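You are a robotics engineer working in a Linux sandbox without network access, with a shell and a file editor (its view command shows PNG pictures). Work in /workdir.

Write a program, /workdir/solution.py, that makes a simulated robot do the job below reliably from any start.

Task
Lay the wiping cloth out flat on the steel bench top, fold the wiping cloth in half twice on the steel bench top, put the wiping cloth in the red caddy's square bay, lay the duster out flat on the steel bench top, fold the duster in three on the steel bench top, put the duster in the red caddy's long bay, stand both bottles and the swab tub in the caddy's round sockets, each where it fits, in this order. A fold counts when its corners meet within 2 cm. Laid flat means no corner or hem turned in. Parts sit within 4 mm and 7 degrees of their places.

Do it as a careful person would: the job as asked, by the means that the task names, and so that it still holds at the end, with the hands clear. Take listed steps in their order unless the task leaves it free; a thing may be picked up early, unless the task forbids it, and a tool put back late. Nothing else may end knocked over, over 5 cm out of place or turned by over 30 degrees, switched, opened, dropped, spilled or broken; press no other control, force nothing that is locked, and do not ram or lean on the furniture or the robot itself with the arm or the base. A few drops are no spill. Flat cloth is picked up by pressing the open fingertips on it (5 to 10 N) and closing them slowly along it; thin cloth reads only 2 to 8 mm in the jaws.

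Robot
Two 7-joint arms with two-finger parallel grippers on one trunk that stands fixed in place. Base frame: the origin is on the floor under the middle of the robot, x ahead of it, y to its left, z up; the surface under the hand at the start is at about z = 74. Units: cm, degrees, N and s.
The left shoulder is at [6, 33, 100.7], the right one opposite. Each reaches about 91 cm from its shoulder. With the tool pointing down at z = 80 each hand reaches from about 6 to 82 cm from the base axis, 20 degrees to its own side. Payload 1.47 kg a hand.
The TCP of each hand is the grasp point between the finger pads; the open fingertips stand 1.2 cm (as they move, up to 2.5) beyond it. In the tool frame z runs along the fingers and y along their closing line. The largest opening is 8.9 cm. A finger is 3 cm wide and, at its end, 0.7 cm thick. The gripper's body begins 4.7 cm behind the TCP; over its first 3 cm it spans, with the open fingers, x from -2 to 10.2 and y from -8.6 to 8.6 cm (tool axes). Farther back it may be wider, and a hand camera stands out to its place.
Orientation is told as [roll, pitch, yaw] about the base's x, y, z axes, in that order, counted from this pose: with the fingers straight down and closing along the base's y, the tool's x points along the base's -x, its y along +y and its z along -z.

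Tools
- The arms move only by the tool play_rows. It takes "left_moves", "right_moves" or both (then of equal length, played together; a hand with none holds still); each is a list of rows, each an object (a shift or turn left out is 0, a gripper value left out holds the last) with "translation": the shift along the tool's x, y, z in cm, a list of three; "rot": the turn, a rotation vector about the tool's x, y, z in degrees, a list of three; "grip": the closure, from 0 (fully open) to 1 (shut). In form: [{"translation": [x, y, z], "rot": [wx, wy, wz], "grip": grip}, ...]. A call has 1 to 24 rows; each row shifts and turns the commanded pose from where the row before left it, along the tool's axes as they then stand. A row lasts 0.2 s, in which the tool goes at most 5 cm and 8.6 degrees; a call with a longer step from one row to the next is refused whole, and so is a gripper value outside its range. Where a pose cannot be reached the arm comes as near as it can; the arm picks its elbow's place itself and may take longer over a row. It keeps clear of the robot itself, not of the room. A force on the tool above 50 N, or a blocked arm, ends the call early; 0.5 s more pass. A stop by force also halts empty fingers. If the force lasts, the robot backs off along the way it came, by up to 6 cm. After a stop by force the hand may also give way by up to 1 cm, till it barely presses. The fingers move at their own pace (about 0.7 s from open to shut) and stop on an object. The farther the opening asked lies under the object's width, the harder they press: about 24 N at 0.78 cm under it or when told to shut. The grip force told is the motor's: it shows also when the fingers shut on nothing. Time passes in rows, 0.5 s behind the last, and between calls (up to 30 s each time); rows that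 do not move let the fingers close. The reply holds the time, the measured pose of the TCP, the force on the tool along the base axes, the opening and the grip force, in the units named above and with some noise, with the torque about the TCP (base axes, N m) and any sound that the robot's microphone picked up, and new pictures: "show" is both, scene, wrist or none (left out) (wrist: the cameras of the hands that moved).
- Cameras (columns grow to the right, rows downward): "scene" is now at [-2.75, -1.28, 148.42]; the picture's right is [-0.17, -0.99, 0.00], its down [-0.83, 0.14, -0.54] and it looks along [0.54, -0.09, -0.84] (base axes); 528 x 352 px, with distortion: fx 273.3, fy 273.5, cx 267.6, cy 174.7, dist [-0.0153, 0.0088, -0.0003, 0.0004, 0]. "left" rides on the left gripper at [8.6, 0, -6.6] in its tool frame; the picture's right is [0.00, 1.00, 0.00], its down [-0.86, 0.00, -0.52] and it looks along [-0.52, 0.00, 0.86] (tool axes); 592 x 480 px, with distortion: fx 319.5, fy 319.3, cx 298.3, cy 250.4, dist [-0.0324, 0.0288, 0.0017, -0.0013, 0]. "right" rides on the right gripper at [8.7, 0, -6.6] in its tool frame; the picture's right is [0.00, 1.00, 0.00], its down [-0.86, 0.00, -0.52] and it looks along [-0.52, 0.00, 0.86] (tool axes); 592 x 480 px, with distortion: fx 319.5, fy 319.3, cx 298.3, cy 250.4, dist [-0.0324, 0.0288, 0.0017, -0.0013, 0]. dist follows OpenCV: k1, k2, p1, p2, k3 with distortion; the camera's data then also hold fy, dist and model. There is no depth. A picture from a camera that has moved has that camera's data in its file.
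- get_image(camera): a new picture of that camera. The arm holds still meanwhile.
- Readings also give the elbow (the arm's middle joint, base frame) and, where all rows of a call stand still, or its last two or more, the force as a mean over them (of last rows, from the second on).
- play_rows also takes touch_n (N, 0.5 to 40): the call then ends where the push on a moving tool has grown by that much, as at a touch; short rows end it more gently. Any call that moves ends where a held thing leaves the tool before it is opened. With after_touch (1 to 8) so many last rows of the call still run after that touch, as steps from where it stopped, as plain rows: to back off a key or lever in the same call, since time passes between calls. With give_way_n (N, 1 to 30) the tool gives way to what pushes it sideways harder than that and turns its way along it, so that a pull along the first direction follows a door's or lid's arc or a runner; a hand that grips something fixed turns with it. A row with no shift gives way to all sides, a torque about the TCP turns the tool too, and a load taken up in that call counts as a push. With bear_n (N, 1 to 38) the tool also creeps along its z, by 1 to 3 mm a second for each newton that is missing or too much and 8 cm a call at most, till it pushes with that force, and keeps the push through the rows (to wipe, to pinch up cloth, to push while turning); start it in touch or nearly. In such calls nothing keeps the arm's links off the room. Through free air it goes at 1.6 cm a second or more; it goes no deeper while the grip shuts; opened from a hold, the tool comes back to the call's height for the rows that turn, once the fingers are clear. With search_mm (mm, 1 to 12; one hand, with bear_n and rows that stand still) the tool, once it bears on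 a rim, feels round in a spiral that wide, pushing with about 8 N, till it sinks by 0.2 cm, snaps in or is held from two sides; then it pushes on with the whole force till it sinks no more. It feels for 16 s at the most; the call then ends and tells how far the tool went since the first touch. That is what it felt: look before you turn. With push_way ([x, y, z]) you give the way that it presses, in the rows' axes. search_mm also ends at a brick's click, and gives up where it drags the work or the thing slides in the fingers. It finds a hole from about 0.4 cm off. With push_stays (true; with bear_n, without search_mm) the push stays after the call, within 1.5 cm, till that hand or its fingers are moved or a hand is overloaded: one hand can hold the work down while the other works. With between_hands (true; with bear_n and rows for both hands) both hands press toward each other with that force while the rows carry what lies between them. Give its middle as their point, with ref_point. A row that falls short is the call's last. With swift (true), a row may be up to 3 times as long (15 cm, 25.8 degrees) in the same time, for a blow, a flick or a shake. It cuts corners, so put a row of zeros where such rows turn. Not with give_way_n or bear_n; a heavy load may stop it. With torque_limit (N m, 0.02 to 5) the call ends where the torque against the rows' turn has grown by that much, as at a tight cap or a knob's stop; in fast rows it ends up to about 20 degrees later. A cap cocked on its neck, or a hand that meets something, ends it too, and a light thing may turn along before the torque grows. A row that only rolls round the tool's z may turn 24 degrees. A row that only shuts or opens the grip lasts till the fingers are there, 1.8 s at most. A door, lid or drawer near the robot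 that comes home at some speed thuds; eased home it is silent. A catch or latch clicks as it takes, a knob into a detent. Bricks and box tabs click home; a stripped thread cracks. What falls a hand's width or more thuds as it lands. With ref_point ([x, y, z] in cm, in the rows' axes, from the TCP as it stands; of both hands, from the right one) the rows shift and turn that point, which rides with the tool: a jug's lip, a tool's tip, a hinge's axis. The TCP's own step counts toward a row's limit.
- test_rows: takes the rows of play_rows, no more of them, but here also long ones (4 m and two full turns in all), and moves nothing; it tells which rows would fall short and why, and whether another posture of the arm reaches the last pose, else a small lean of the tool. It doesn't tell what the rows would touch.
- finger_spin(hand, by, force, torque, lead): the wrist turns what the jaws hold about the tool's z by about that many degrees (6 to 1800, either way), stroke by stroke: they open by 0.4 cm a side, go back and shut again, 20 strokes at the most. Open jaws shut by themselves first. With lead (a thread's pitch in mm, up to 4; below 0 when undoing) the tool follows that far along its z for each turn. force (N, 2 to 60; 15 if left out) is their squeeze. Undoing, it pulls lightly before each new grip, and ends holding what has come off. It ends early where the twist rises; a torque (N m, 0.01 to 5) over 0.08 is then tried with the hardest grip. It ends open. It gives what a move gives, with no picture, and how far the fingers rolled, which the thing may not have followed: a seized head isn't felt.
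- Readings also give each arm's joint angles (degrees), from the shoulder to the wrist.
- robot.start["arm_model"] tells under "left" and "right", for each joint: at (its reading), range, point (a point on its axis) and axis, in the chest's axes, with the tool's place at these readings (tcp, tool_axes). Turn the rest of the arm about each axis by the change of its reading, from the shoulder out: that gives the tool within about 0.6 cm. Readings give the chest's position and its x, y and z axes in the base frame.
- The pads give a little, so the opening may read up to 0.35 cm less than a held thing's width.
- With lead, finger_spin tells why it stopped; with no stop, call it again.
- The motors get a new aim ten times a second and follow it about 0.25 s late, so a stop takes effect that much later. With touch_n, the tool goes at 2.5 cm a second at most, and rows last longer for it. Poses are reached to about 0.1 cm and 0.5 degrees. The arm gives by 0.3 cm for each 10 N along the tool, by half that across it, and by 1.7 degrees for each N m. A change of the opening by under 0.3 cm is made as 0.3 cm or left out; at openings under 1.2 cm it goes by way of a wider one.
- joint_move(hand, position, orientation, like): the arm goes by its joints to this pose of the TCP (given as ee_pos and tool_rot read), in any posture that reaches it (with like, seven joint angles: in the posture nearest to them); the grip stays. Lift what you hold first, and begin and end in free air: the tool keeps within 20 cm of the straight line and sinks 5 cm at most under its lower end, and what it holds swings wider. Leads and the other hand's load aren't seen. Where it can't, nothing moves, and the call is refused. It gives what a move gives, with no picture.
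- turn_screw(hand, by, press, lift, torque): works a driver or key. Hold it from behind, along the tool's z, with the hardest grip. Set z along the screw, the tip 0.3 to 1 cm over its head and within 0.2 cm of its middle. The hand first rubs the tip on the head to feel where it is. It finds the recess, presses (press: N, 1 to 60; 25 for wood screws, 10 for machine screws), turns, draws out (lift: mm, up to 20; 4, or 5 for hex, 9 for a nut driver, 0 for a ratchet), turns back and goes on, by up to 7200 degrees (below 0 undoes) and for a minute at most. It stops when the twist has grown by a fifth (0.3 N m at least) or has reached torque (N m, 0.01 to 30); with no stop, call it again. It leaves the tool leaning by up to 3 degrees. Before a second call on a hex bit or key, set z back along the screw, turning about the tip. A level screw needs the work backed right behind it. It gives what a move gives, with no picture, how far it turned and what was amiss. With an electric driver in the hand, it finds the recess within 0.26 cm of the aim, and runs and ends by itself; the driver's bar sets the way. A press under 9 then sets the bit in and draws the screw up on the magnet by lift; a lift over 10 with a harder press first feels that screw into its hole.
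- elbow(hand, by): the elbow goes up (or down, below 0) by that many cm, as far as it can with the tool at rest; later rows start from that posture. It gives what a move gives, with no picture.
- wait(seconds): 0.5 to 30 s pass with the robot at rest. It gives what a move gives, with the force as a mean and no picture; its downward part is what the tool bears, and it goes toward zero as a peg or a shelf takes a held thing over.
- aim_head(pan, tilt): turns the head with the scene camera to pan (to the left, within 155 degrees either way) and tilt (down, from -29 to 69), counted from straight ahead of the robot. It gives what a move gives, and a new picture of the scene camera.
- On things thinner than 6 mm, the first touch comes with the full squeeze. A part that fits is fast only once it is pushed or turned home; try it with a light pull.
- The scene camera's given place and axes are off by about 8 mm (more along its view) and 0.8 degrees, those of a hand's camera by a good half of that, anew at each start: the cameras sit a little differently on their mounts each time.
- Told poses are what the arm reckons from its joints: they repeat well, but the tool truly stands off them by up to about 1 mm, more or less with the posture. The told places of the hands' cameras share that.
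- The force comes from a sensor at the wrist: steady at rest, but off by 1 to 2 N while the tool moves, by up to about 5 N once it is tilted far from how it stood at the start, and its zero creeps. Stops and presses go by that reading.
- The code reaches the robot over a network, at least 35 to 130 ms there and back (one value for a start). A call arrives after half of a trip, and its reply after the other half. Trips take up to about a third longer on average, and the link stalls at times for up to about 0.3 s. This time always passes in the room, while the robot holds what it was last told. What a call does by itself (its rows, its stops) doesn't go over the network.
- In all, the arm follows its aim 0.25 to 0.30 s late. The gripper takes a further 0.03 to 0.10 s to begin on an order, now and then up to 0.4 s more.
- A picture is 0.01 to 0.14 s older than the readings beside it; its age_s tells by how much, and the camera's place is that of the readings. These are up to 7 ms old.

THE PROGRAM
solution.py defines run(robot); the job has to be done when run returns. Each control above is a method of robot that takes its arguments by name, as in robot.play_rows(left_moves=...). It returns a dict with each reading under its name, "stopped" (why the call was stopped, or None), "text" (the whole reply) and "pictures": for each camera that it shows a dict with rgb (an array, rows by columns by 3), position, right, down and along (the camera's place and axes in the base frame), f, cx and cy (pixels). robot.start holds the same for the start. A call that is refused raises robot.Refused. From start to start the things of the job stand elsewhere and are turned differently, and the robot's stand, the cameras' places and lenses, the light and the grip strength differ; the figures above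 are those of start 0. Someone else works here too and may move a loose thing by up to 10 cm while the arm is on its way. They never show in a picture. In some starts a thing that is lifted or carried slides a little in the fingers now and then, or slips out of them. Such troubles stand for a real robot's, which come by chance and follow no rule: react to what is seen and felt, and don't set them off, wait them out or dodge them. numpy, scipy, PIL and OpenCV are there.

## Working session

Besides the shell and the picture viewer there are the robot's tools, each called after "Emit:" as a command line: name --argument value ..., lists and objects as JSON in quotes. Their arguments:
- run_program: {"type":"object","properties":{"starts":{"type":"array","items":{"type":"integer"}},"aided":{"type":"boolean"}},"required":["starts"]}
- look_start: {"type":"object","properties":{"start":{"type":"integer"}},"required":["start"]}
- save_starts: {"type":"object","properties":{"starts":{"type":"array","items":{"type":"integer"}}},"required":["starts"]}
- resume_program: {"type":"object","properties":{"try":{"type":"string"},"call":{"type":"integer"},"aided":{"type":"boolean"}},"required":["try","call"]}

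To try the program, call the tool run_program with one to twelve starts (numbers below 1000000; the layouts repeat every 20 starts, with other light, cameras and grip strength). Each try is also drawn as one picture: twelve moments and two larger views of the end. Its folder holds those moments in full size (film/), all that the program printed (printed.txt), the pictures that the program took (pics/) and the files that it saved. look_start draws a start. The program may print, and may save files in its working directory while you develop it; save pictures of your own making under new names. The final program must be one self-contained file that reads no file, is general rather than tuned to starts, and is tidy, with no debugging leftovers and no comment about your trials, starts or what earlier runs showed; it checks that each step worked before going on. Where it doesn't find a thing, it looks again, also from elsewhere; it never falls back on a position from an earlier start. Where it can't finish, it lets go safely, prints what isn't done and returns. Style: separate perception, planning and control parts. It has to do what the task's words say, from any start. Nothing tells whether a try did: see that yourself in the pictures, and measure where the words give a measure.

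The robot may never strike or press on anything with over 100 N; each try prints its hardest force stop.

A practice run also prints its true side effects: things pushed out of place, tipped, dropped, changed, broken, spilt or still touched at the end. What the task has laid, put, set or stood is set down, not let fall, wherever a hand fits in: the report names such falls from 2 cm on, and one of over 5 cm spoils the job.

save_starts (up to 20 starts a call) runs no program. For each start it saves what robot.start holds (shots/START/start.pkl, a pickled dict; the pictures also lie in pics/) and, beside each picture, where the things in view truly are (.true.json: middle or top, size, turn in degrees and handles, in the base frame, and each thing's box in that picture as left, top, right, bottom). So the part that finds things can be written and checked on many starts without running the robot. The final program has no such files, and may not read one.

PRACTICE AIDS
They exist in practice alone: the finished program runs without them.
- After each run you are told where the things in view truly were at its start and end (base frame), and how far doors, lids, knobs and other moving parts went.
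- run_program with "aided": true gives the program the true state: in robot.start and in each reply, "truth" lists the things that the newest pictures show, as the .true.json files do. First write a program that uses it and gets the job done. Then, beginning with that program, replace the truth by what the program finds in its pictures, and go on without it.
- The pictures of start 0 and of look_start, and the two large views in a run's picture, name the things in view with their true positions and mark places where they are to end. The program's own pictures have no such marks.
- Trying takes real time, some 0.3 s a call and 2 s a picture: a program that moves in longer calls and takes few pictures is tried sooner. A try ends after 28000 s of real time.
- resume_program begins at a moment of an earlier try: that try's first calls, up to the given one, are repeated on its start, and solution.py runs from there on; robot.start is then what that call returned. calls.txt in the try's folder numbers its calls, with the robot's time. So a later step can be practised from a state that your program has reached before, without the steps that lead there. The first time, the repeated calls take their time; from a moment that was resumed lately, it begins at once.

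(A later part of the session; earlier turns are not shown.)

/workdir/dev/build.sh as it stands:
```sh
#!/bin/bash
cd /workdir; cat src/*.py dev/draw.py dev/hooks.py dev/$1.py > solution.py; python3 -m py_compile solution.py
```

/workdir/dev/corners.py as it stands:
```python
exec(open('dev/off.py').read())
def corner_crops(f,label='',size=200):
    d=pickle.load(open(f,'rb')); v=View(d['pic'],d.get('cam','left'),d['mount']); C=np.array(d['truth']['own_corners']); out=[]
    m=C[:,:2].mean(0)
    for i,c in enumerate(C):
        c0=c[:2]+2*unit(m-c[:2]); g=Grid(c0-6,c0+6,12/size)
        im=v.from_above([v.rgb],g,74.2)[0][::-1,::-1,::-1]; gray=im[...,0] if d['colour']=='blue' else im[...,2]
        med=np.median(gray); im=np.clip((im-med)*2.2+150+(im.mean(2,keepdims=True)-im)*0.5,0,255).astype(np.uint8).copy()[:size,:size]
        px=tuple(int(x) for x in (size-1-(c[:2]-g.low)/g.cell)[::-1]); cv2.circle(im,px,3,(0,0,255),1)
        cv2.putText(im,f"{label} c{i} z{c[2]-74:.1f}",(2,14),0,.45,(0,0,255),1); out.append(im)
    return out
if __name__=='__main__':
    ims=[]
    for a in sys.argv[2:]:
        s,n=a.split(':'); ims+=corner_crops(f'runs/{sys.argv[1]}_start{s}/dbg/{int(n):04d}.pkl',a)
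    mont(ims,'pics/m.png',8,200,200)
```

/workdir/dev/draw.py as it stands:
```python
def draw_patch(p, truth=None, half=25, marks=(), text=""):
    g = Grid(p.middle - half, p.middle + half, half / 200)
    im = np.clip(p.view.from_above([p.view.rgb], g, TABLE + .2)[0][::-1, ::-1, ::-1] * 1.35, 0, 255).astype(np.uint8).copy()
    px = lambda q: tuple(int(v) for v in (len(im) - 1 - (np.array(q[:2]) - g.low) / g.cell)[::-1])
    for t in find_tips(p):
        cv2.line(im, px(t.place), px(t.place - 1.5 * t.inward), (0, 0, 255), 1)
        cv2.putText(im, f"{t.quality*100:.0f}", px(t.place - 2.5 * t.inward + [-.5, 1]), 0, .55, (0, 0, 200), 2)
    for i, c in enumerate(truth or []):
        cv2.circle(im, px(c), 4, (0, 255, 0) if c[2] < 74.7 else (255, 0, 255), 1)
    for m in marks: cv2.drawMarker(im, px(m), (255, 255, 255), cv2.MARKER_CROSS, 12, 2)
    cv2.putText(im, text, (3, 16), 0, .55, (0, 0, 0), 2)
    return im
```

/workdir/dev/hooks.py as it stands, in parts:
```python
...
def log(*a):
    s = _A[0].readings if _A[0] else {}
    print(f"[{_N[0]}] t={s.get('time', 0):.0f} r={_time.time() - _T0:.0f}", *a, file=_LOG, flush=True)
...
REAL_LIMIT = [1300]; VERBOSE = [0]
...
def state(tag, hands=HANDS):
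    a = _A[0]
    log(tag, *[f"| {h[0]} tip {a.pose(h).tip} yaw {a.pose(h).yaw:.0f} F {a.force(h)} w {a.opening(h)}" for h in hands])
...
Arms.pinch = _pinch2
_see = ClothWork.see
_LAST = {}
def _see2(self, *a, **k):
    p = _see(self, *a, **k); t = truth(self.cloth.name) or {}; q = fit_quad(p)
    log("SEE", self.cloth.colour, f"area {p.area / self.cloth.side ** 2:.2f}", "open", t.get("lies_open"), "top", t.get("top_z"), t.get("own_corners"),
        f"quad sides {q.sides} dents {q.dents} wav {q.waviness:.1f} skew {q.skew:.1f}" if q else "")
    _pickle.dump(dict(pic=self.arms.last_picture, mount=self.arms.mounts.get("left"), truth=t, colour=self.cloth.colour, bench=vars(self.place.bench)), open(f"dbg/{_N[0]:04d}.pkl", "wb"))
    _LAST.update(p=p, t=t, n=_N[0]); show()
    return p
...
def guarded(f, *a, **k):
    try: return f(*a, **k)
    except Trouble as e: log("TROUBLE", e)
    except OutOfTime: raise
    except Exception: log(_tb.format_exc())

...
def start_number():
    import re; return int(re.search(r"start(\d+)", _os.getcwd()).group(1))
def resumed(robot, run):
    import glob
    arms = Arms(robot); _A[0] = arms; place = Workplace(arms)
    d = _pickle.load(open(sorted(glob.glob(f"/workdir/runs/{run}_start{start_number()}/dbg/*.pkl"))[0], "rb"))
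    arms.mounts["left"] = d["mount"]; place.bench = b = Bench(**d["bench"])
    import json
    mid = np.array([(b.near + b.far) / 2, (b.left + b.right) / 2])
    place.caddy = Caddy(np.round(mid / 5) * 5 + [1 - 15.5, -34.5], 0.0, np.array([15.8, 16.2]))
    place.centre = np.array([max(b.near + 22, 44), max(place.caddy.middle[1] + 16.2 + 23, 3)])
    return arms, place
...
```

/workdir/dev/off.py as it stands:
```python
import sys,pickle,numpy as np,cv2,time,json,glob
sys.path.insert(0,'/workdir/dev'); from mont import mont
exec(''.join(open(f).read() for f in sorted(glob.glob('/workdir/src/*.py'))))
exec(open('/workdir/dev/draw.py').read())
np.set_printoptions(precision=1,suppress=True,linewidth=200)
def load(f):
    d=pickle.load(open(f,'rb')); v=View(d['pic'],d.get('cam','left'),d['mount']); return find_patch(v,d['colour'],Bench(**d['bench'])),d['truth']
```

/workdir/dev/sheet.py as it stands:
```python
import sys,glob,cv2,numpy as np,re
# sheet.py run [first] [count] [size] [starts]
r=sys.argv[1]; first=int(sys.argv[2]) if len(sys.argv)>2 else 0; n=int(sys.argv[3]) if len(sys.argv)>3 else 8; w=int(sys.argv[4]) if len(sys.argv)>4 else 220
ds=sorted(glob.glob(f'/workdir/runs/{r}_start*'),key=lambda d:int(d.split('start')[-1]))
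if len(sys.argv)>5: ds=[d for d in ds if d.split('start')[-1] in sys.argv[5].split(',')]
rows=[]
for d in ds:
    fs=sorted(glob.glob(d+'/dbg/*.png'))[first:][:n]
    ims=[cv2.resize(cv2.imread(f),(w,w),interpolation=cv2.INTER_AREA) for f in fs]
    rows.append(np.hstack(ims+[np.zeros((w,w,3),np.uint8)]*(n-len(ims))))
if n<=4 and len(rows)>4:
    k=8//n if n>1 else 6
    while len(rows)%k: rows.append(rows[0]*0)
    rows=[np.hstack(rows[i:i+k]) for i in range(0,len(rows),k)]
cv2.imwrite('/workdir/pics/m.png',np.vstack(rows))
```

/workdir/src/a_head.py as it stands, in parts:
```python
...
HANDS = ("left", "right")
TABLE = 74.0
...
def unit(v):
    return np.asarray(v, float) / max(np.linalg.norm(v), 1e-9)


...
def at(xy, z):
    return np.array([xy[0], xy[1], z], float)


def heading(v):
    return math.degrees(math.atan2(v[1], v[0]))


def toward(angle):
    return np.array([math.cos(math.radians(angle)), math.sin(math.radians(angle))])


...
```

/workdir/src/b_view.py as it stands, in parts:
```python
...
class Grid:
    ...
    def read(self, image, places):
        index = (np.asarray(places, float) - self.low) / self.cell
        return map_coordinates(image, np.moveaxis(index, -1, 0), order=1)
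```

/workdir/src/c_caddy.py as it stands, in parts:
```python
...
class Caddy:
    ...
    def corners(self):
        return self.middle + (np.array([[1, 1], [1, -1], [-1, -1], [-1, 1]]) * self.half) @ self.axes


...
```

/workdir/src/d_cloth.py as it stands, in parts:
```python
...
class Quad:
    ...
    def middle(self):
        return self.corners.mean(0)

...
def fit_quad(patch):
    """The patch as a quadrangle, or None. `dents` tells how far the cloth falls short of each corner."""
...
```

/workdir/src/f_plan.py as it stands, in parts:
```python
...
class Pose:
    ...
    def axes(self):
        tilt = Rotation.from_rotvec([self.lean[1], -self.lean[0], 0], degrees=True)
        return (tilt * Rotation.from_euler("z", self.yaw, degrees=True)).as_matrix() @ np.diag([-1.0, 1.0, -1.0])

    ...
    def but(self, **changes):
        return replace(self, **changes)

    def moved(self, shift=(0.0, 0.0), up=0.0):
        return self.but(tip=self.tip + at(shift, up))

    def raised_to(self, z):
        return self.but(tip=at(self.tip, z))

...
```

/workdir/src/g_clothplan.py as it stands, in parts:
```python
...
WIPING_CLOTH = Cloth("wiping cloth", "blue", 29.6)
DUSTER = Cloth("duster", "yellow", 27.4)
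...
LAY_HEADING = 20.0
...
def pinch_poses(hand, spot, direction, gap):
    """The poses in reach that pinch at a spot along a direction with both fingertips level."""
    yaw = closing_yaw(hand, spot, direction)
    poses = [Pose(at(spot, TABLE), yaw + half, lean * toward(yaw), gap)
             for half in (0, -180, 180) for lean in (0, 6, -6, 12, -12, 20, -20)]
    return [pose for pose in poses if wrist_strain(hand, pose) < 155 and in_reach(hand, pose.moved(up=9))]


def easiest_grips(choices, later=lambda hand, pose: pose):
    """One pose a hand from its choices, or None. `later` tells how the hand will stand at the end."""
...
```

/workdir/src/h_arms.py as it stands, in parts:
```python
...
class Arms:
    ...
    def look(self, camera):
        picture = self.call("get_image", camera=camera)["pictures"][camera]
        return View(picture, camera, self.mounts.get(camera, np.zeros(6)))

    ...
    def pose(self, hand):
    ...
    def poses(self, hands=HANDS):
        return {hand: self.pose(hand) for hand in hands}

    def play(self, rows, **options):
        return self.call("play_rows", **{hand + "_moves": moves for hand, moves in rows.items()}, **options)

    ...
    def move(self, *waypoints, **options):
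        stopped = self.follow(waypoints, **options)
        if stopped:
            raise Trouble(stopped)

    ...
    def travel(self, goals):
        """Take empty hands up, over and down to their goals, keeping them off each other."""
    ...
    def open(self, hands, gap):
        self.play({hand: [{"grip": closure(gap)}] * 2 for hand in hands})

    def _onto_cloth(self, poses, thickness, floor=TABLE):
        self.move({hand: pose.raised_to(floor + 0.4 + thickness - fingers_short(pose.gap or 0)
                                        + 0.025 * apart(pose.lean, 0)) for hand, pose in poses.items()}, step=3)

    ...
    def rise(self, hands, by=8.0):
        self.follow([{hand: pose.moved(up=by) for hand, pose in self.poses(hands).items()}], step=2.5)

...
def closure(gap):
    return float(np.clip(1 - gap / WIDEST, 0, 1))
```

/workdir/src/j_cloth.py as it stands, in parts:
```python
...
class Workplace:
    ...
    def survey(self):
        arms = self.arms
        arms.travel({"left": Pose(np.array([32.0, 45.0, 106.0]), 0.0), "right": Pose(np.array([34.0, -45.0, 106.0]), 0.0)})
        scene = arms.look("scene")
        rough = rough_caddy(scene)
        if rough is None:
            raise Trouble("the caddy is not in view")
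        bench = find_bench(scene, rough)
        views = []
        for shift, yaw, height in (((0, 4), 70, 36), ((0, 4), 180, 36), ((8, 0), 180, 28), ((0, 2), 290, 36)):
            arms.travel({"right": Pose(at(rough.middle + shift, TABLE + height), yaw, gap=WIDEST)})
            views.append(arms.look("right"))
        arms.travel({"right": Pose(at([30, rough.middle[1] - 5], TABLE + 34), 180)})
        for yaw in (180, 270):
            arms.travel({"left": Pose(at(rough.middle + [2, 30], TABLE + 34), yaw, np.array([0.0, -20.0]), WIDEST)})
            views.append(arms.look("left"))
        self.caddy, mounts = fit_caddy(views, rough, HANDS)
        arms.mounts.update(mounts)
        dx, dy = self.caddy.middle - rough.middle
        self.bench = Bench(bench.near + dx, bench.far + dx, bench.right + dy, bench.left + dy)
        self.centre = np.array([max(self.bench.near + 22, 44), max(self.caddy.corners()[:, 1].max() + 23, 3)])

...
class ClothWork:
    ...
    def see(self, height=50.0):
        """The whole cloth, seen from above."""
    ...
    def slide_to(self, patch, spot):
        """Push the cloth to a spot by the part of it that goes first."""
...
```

```bash
cd /workdir; cat runs/025*/log.txt | cut -c1-250; python3 dev/sheet.py 025 0 4 400
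```

```text
[1] t=193 r=4 joint_move right [ 10.8 -34.1   0.  136.7   0.   77.2  11. ] [ 10.6 -34.2   0.2 141.5   0.5  72.6  10.5] 3.6s out 0.1
[3] t=194 r=6 SEE yellow area 0.90 open 0.94 top 75.2 [[24.8, 13.1, 74.1], [48.3, 20.6, 74.1], [57.3, -1.9, 74.9], [33.7, -11.3, 74.1]] quad sides [26.3 25.5 26.  26.4] dents [0.7 0.6 0.3 1.3] wav 0.3 skew 0.0
[4] t=200 r=15 joint_move left [ 28.4  -5.    0.   83.3   0.  101.9 -85.5] [ 22.2  -5.    5.8  88.1   0.3  97.4 -85.6] 5.1s out 0.3
[5] t=202 r=19 joint_move right [ 10.9 -33.9   0.  136.5   0.   77.4 -55.5] [ 12.8 -34.2  -1.7 141.5  -1.1  72.7 -54.5] 2.1s out 0.6
[9] t=212 r=57 stroked | l tip [23.2 12.7 74.1] yaw 66 F [ 2.5 -1.4  3.1] w 0.0 | r tip [47.   2.4 74.1] yaw 246 F [-2.  -1.9 13.6] w 0.0
[12] t=216 r=65 joint_move right [ 40.7  15.4   0.  100.1   0.   64.4  63.6] [ 37.1  15.3   4.  104.8  -1.1  59.8  64.3] 2.5s out 0.5
[13] t=219 r=68 joint_move left [ 49.6 -40.3   0.  153.6   0.   66.6  26.8] [ 48.  -40.6   1.5 158.7   1.   61.8  25.7] 2.8s out 0.6
[17] t=229 r=95 stroked | l tip [43.6 10.1 74.1] yaw 157 F [-4.5 -8.8 15.3] w 0.0 | r tip [ 34.  -12.2  74.1] yaw 157 F [ 5.7 12.1  3.8] w 0.0
[21] t=236 r=112 joint_move right [ 29.2 -19.9   0.  131.    0.   68.7 -36.1] [ 29.2 -19.9   0.1 135.8   0.1  64.2 -36. ] 2.7s out 0.1
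[22] t=239 r=115 joint_move left [  -3.8  -29.5    0.   138.3    0.    71.2 -118.2] [  -2.3  -29.9   -1.4  143.3   -0.5   66.5 -117.7] 2.8s out 0.4
[26] t=249 r=144 stroked | l tip [35.1  7.6 74.1] yaw 66 F [-1.6  0.6 13.5] w 0.0 | r tip [58.6 -3.1 74. ] yaw 246 F [-1.4 -0.1  3.3] w 0.0
[29] t=254 r=153 joint_move left [ 41.2 -13.3   0.  133.7   0.   59.7  17. ] [ 39.5 -13.5   1.8 138.7   0.3  54.9  16.7] 2.7s out 0.2
[30] t=256 r=157 joint_move right [29.7 28.2  0.  81.3  0.  70.3 54. ] [32.9 28.2 -4.2 86.   2.2 65.9 52.6] 2.5s out 0.7
[34] t=266 r=189 stroked | l tip [49.  22.8 74. ] yaw 156 F [-0.3 -0.3  0. ] w 0.0 | r tip [38.6 -0.9 74.1] yaw 156 F [-1.2 -1.7 13.5] w 0.0
[37] t=272 r=200 joint_move left [ 13.6  -2.2   0.  122.1   0.   60.1 103.5] [ 17.5  -2.3  -3.9 126.9  -0.1  55.4 103.7] 3.1s out 0.1
[39] t=274 r=206 SEE yellow area 0.85 open 0.9 top 75.2 [[22.7, 5.3, 74.1], [45.8, 15.0, 74.1], [55.4, -7.9, 74.8], [32.4, -18.2, 74.1]] quad sides [26.3 26.2 24.4 24.4] dents [0.  1.7 0.2 0. ] wav 0.6 skew 1.8
[40] t=279 r=213 joint_move left [ 30.4 -10.6   0.   89.2   0.  101.5 -84.1] [ 37.2 -10.9  -5.9  94.3  -1.2  96.7 -83.1] 5.1s out 0.6
[41] t=281 r=217 joint_move right [ 11.  -33.5   0.  136.2   0.   77.3 -54.9] [ 12.5 -33.7  -1.4 141.2  -0.8  72.6 -54.1] 2.2s out 0.5
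[45] t=291 r=252 stroked | l tip [22.9  5.  74.1] yaw 65 F [ 3.6 -2.5  5.4] w 0.0 | r tip [46.6 -5.1 74.2] yaw 246 F [-3.5 -2.2 20.2] w 0.0
[48] t=296 r=261 joint_move right [ 32.6   2.5   0.  118.1   0.   54.3  56.6] [ 21.3   2.2  12.  123.2   3.6  49.6  53.1] 2.5s out 0.4
[49] t=299 r=266 joint_move left [ 58.9 -26.3   0.  144.6   0.   61.5  37.2] [ 57.  -26.6   2.  149.7   1.2  56.7  36.2] 2.7s out 0.5
[53] t=308 r=304 stroked | l tip [41.7  1.7 74.1] yaw 157 F [ -6.  -15.3  19.7] w 0.0 | r tip [ 32.7 -19.7  74.1] yaw 159 F [ 6.3 22.7  3.4] w 0.0
[56] t=312 r=322    ! stopped in row 3 (left hand): the force on the tool passed its limit at 68 N (the readings are from after the stop); the commanded pose is now the measured one
[56] t=312 r=322    follow: stopped in row 3 (left hand): the force on the tool passed i goal {'left': (array([38., 35., 95.]), 158), 'right': (array([ 38. , -19.9,  95. ]), 159)} | l tip [40.9  9.  91.3] yaw 158 F [ 3.5  4.6 -1.9] w 0.0 | r tip [ 33
[56] t=312 r=322 TROUBLE stopped in row 3 (left hand): the force on the tool passed its limit at 68 N (the readings are from after the stop); the commanded pose is now the measured one
```

View /workdir/pics/m.png

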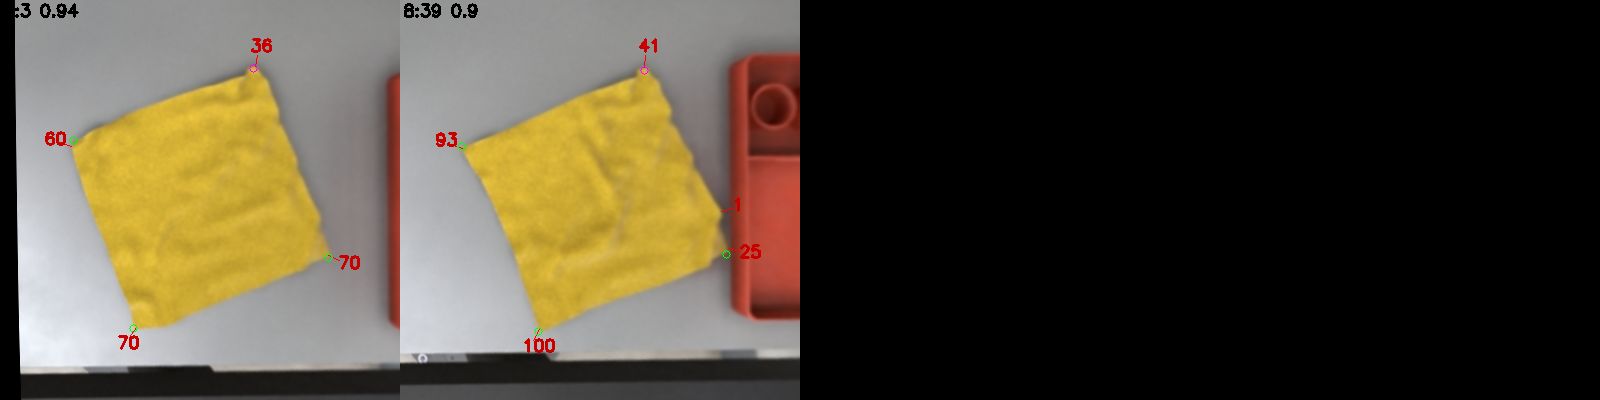

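```bash
cd /workdir; python3 dev/corners.py 025 8:3 8:39; cp pics/m.png pics/m1.png; python3 dev/corners.py 023 6:122 6:143 6:163 6:184 16:108 16:127 16:147 16:166 15:60 15:79 0:56 0:75
```

```text
(no output)
```

View /workdir/pics/m1.png

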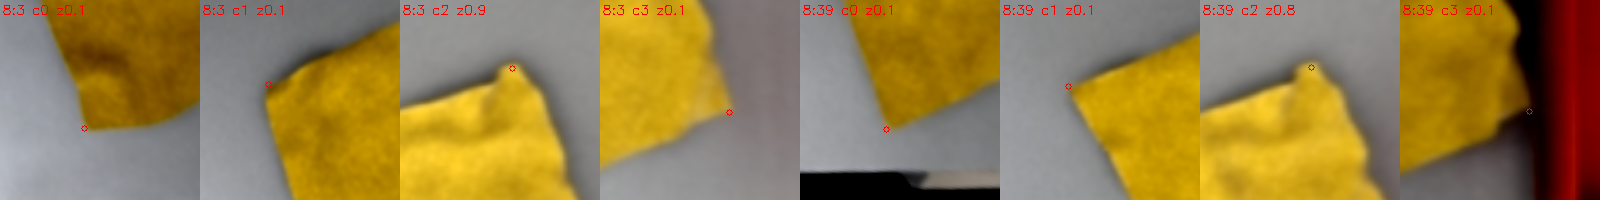

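View /workdir/pics/m.png

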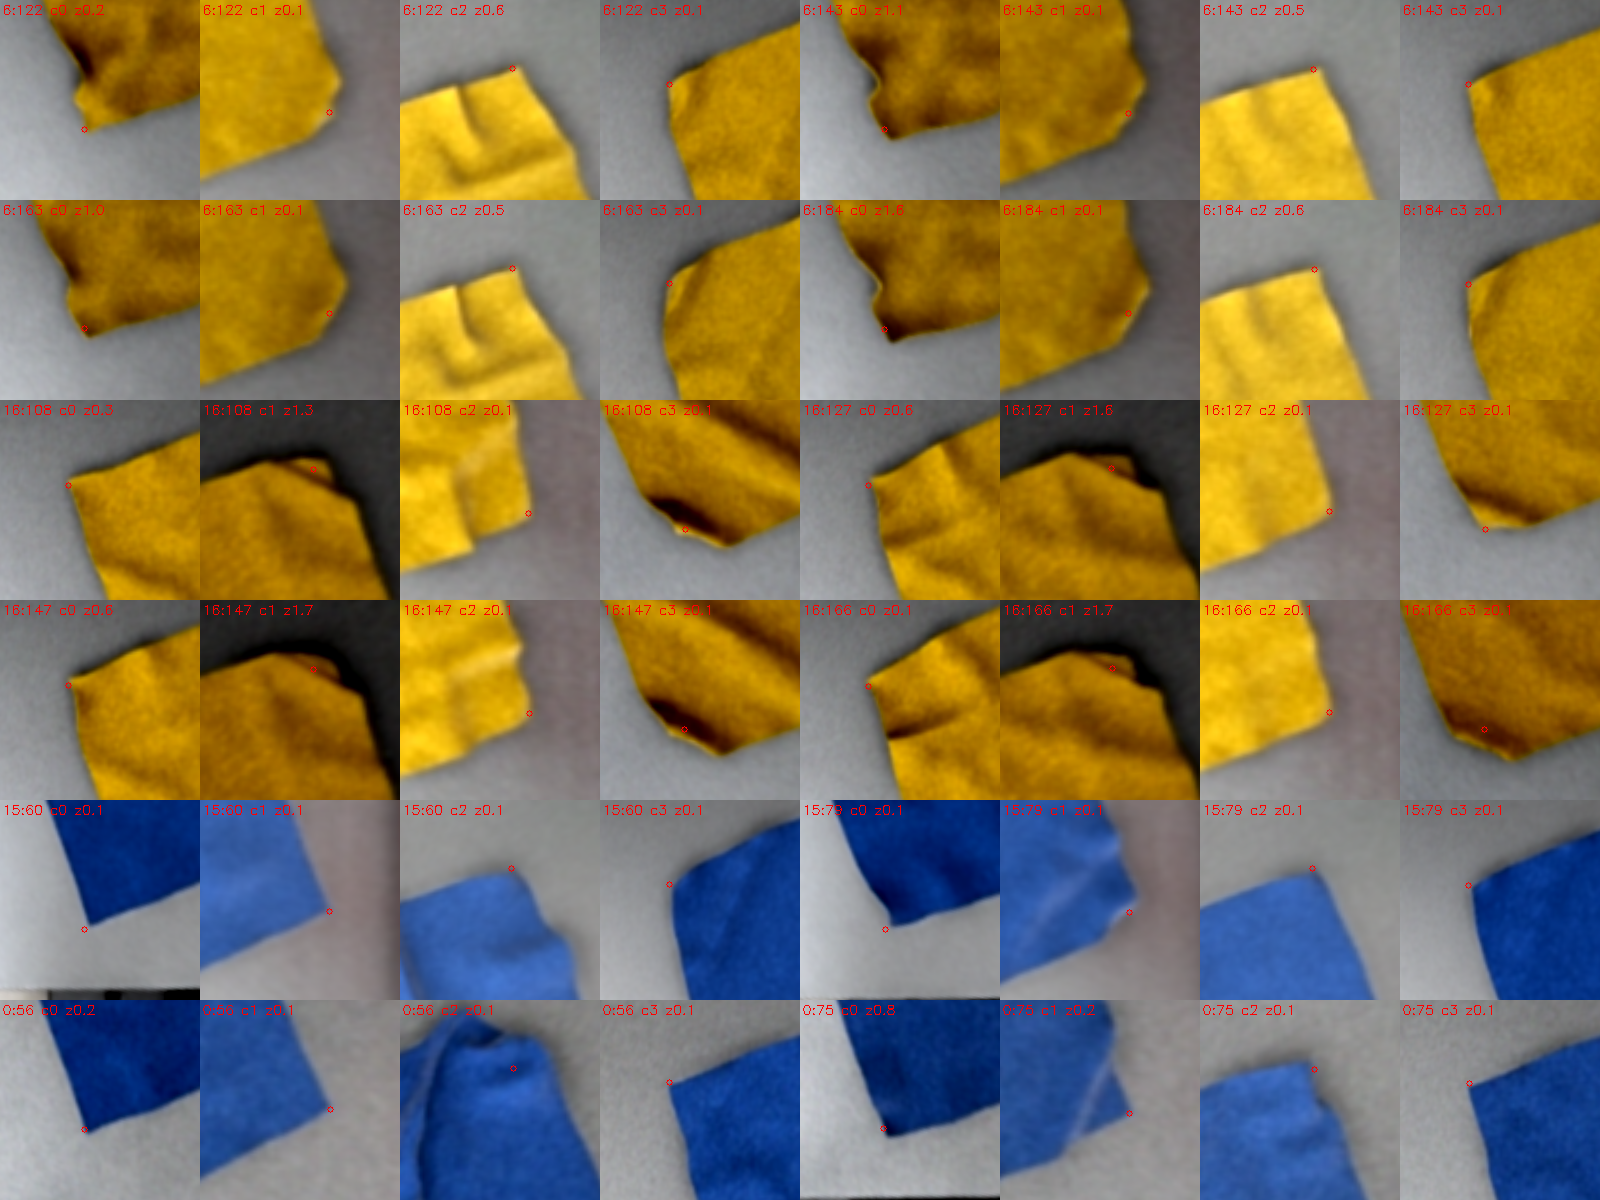

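```bash
cd /workdir; python3 - <<'E'
p='dev/hooks.py'; s=open(p).read()
s=s.replace("place.caddy.middle[1] + 16.2 + 23, 3)])","place.caddy.middle[1] + 16.2 + 25, 3)])")
s=s.replace('''    log("SEE", self.cloth.colour,''','''    if t and t.get("lies_open", 0) > .88: log("   short", corner_errors(t, q))
    log("SEE", self.cloth.colour,''')
s=s.replace('''_see = ClothWork.see''','''def corner_errors(t, q):
    if q is None: return None
    C = np.array(t["own_corners"]); return np.array([np.hypot(*(q.corners - c[:2]).T).min() for c in C]), C[:, 2] - 74
_see = ClothWork.see''')
s+='''
def snap(tag, hands=HANDS):
    for h in hands:
        _A[0].look(h); cv2.imwrite(f"dbg/s{_N[0]:04d}_{tag}_{h}.jpg", np.asarray(_A[0].last_picture["rgb"])[200:, 130:470, ::-1])
'''
open(p,'w').write(s)
p='src/j_cloth.py'; s=open(p).read()
s=s.replace(".max() + 23, 3)",".max() + 25, 3)")
open(p,'w').write(s)
E
cat > dev/m4.py <<'E'
REAL_LIMIT[0] = 800
STARTS = [0, 1, 2, 3, 4, 6, 7, 8, 13, 14, 15, 16]
GRIPS = dict(E=(3.7, 3.6, 0, 1.0, 10), D=(3.0, 3.2, 0, 0.6, 10), C=(1.4, 4, 0, 0.7, 7))
def setv(g):
    global CORNER_INSET, CORNER_GAP, CORNER_SLANT, CORNER_SHIFT, CORNER_FORCE
    CORNER_INSET, CORNER_GAP, CORNER_SLANT, CORNER_SHIFT, CORNER_FORCE = GRIPS[g]; log("VARIANT", g)
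TILT = [0.0]
def stretch(arms, poses, outs, g0, g1, force, tilt):
    arms._onto_cloth({h: p.but(lean=p.lean + tilt * outs[h]) for h, p in poses.items()}, 0.1)
    rows = {}
    for h in poses:
        step = (arms.pose(h).axes.T @ at(outs[h] * (g1 - g0) / 2 / 9, 0)).tolist()
        rows[h] = [{}] * 3 + [{"grip": closure(g), "translation": step} for g in np.linspace(g0, g1, 10)[1:]] + [{}] * 2
    arms.play(rows, bear_n=force)
    state("stretched", list(poses))
def release_corners(self, plan, yaws, held):
    arms = self.arms; now = arms.poses()
    outs = {h: toward(heading(-plan.inward[h]) + now[h].yaw - held[h].yaw) for h in HANDS}
    snap("a"); stretch(arms, now, outs, 0, 6.8, 5.0, TILT[0]); snap("b"); arms.rise(HANDS)
ClothWork.release_corners = release_corners
def iron(w, patch, quad, kind):
    arms = w.arms
    order = sorted(range(4), key=lambda k: (quad.corners[k] - quad.middle) @ toward(LAY_HEADING))
    for pair in (order[:2], order[2:]):
        ks = dict(zip(HANDS, sorted(pair, key=lambda k: -quad.corners[k][1])))
        outs = {h: unit(quad.corners[k] - quad.middle) for h, k in ks.items()}
        inset = 4.4 if kind == "pat" else 6.0
        grips = easiest_grips({h: pinch_poses(h, quad.corners[k] - inset * outs[h], outs[h], 1.0) for h, k in ks.items()})
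        if not grips: log("no grips"); continue
        arms.travel({h: p.raised_to(TABLE + 5) for h, p in grips.items()})
        if kind == "pat":
            for d in (0, 1.4, 2.8):
                ps = {h: p.moved(d * outs[h]) for h, p in grips.items()}
                arms.move({h: p.raised_to(TABLE + 2.5) for h, p in ps.items()}); arms._onto_cloth(ps, 0.1)
                arms.play({h: [{}] * 3 for h in HANDS}, bear_n=6); arms.rise(HANDS, 2.5)
        else:
            stretch(arms, grips, outs, 1.0, 7.2, *kind); arms.rise(HANDS, 5)
def main(robot):
    arms, place = resumed(robot, "023")
    n = STARTS.index(start_number()); setv("CDE"[n % 3]); TILT[0] = [0, 1.2][n // 3 % 2]; kind = ["pat", (7, 1.2), (4, 0), (8, 2.5)][n // 3]
    log("TILT", TILT, "IRON", kind)
    d = ClothWork(arms, place, DUSTER); w = ClothWork(arms, place, WIPING_CLOTH)
    d.slide_to(d.see(42), np.array([place.bench.near + 36, place.bench.left - 14]))
    passes = 0
    for i in range(4):
        patch = w.see(); quad = fit_quad(patch)
        if passes >= 2: break
        if patch.area > .8 * w.cloth.side ** 2: passes = max(passes, 1) + 1
        guarded(w.open_further, patch, quad)
    else: patch = w.see(); quad = fit_quad(patch)
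    if quad: iron(w, patch, quad, kind); w.see()
E
dev/build.sh m4
```

```text
(no output)
```

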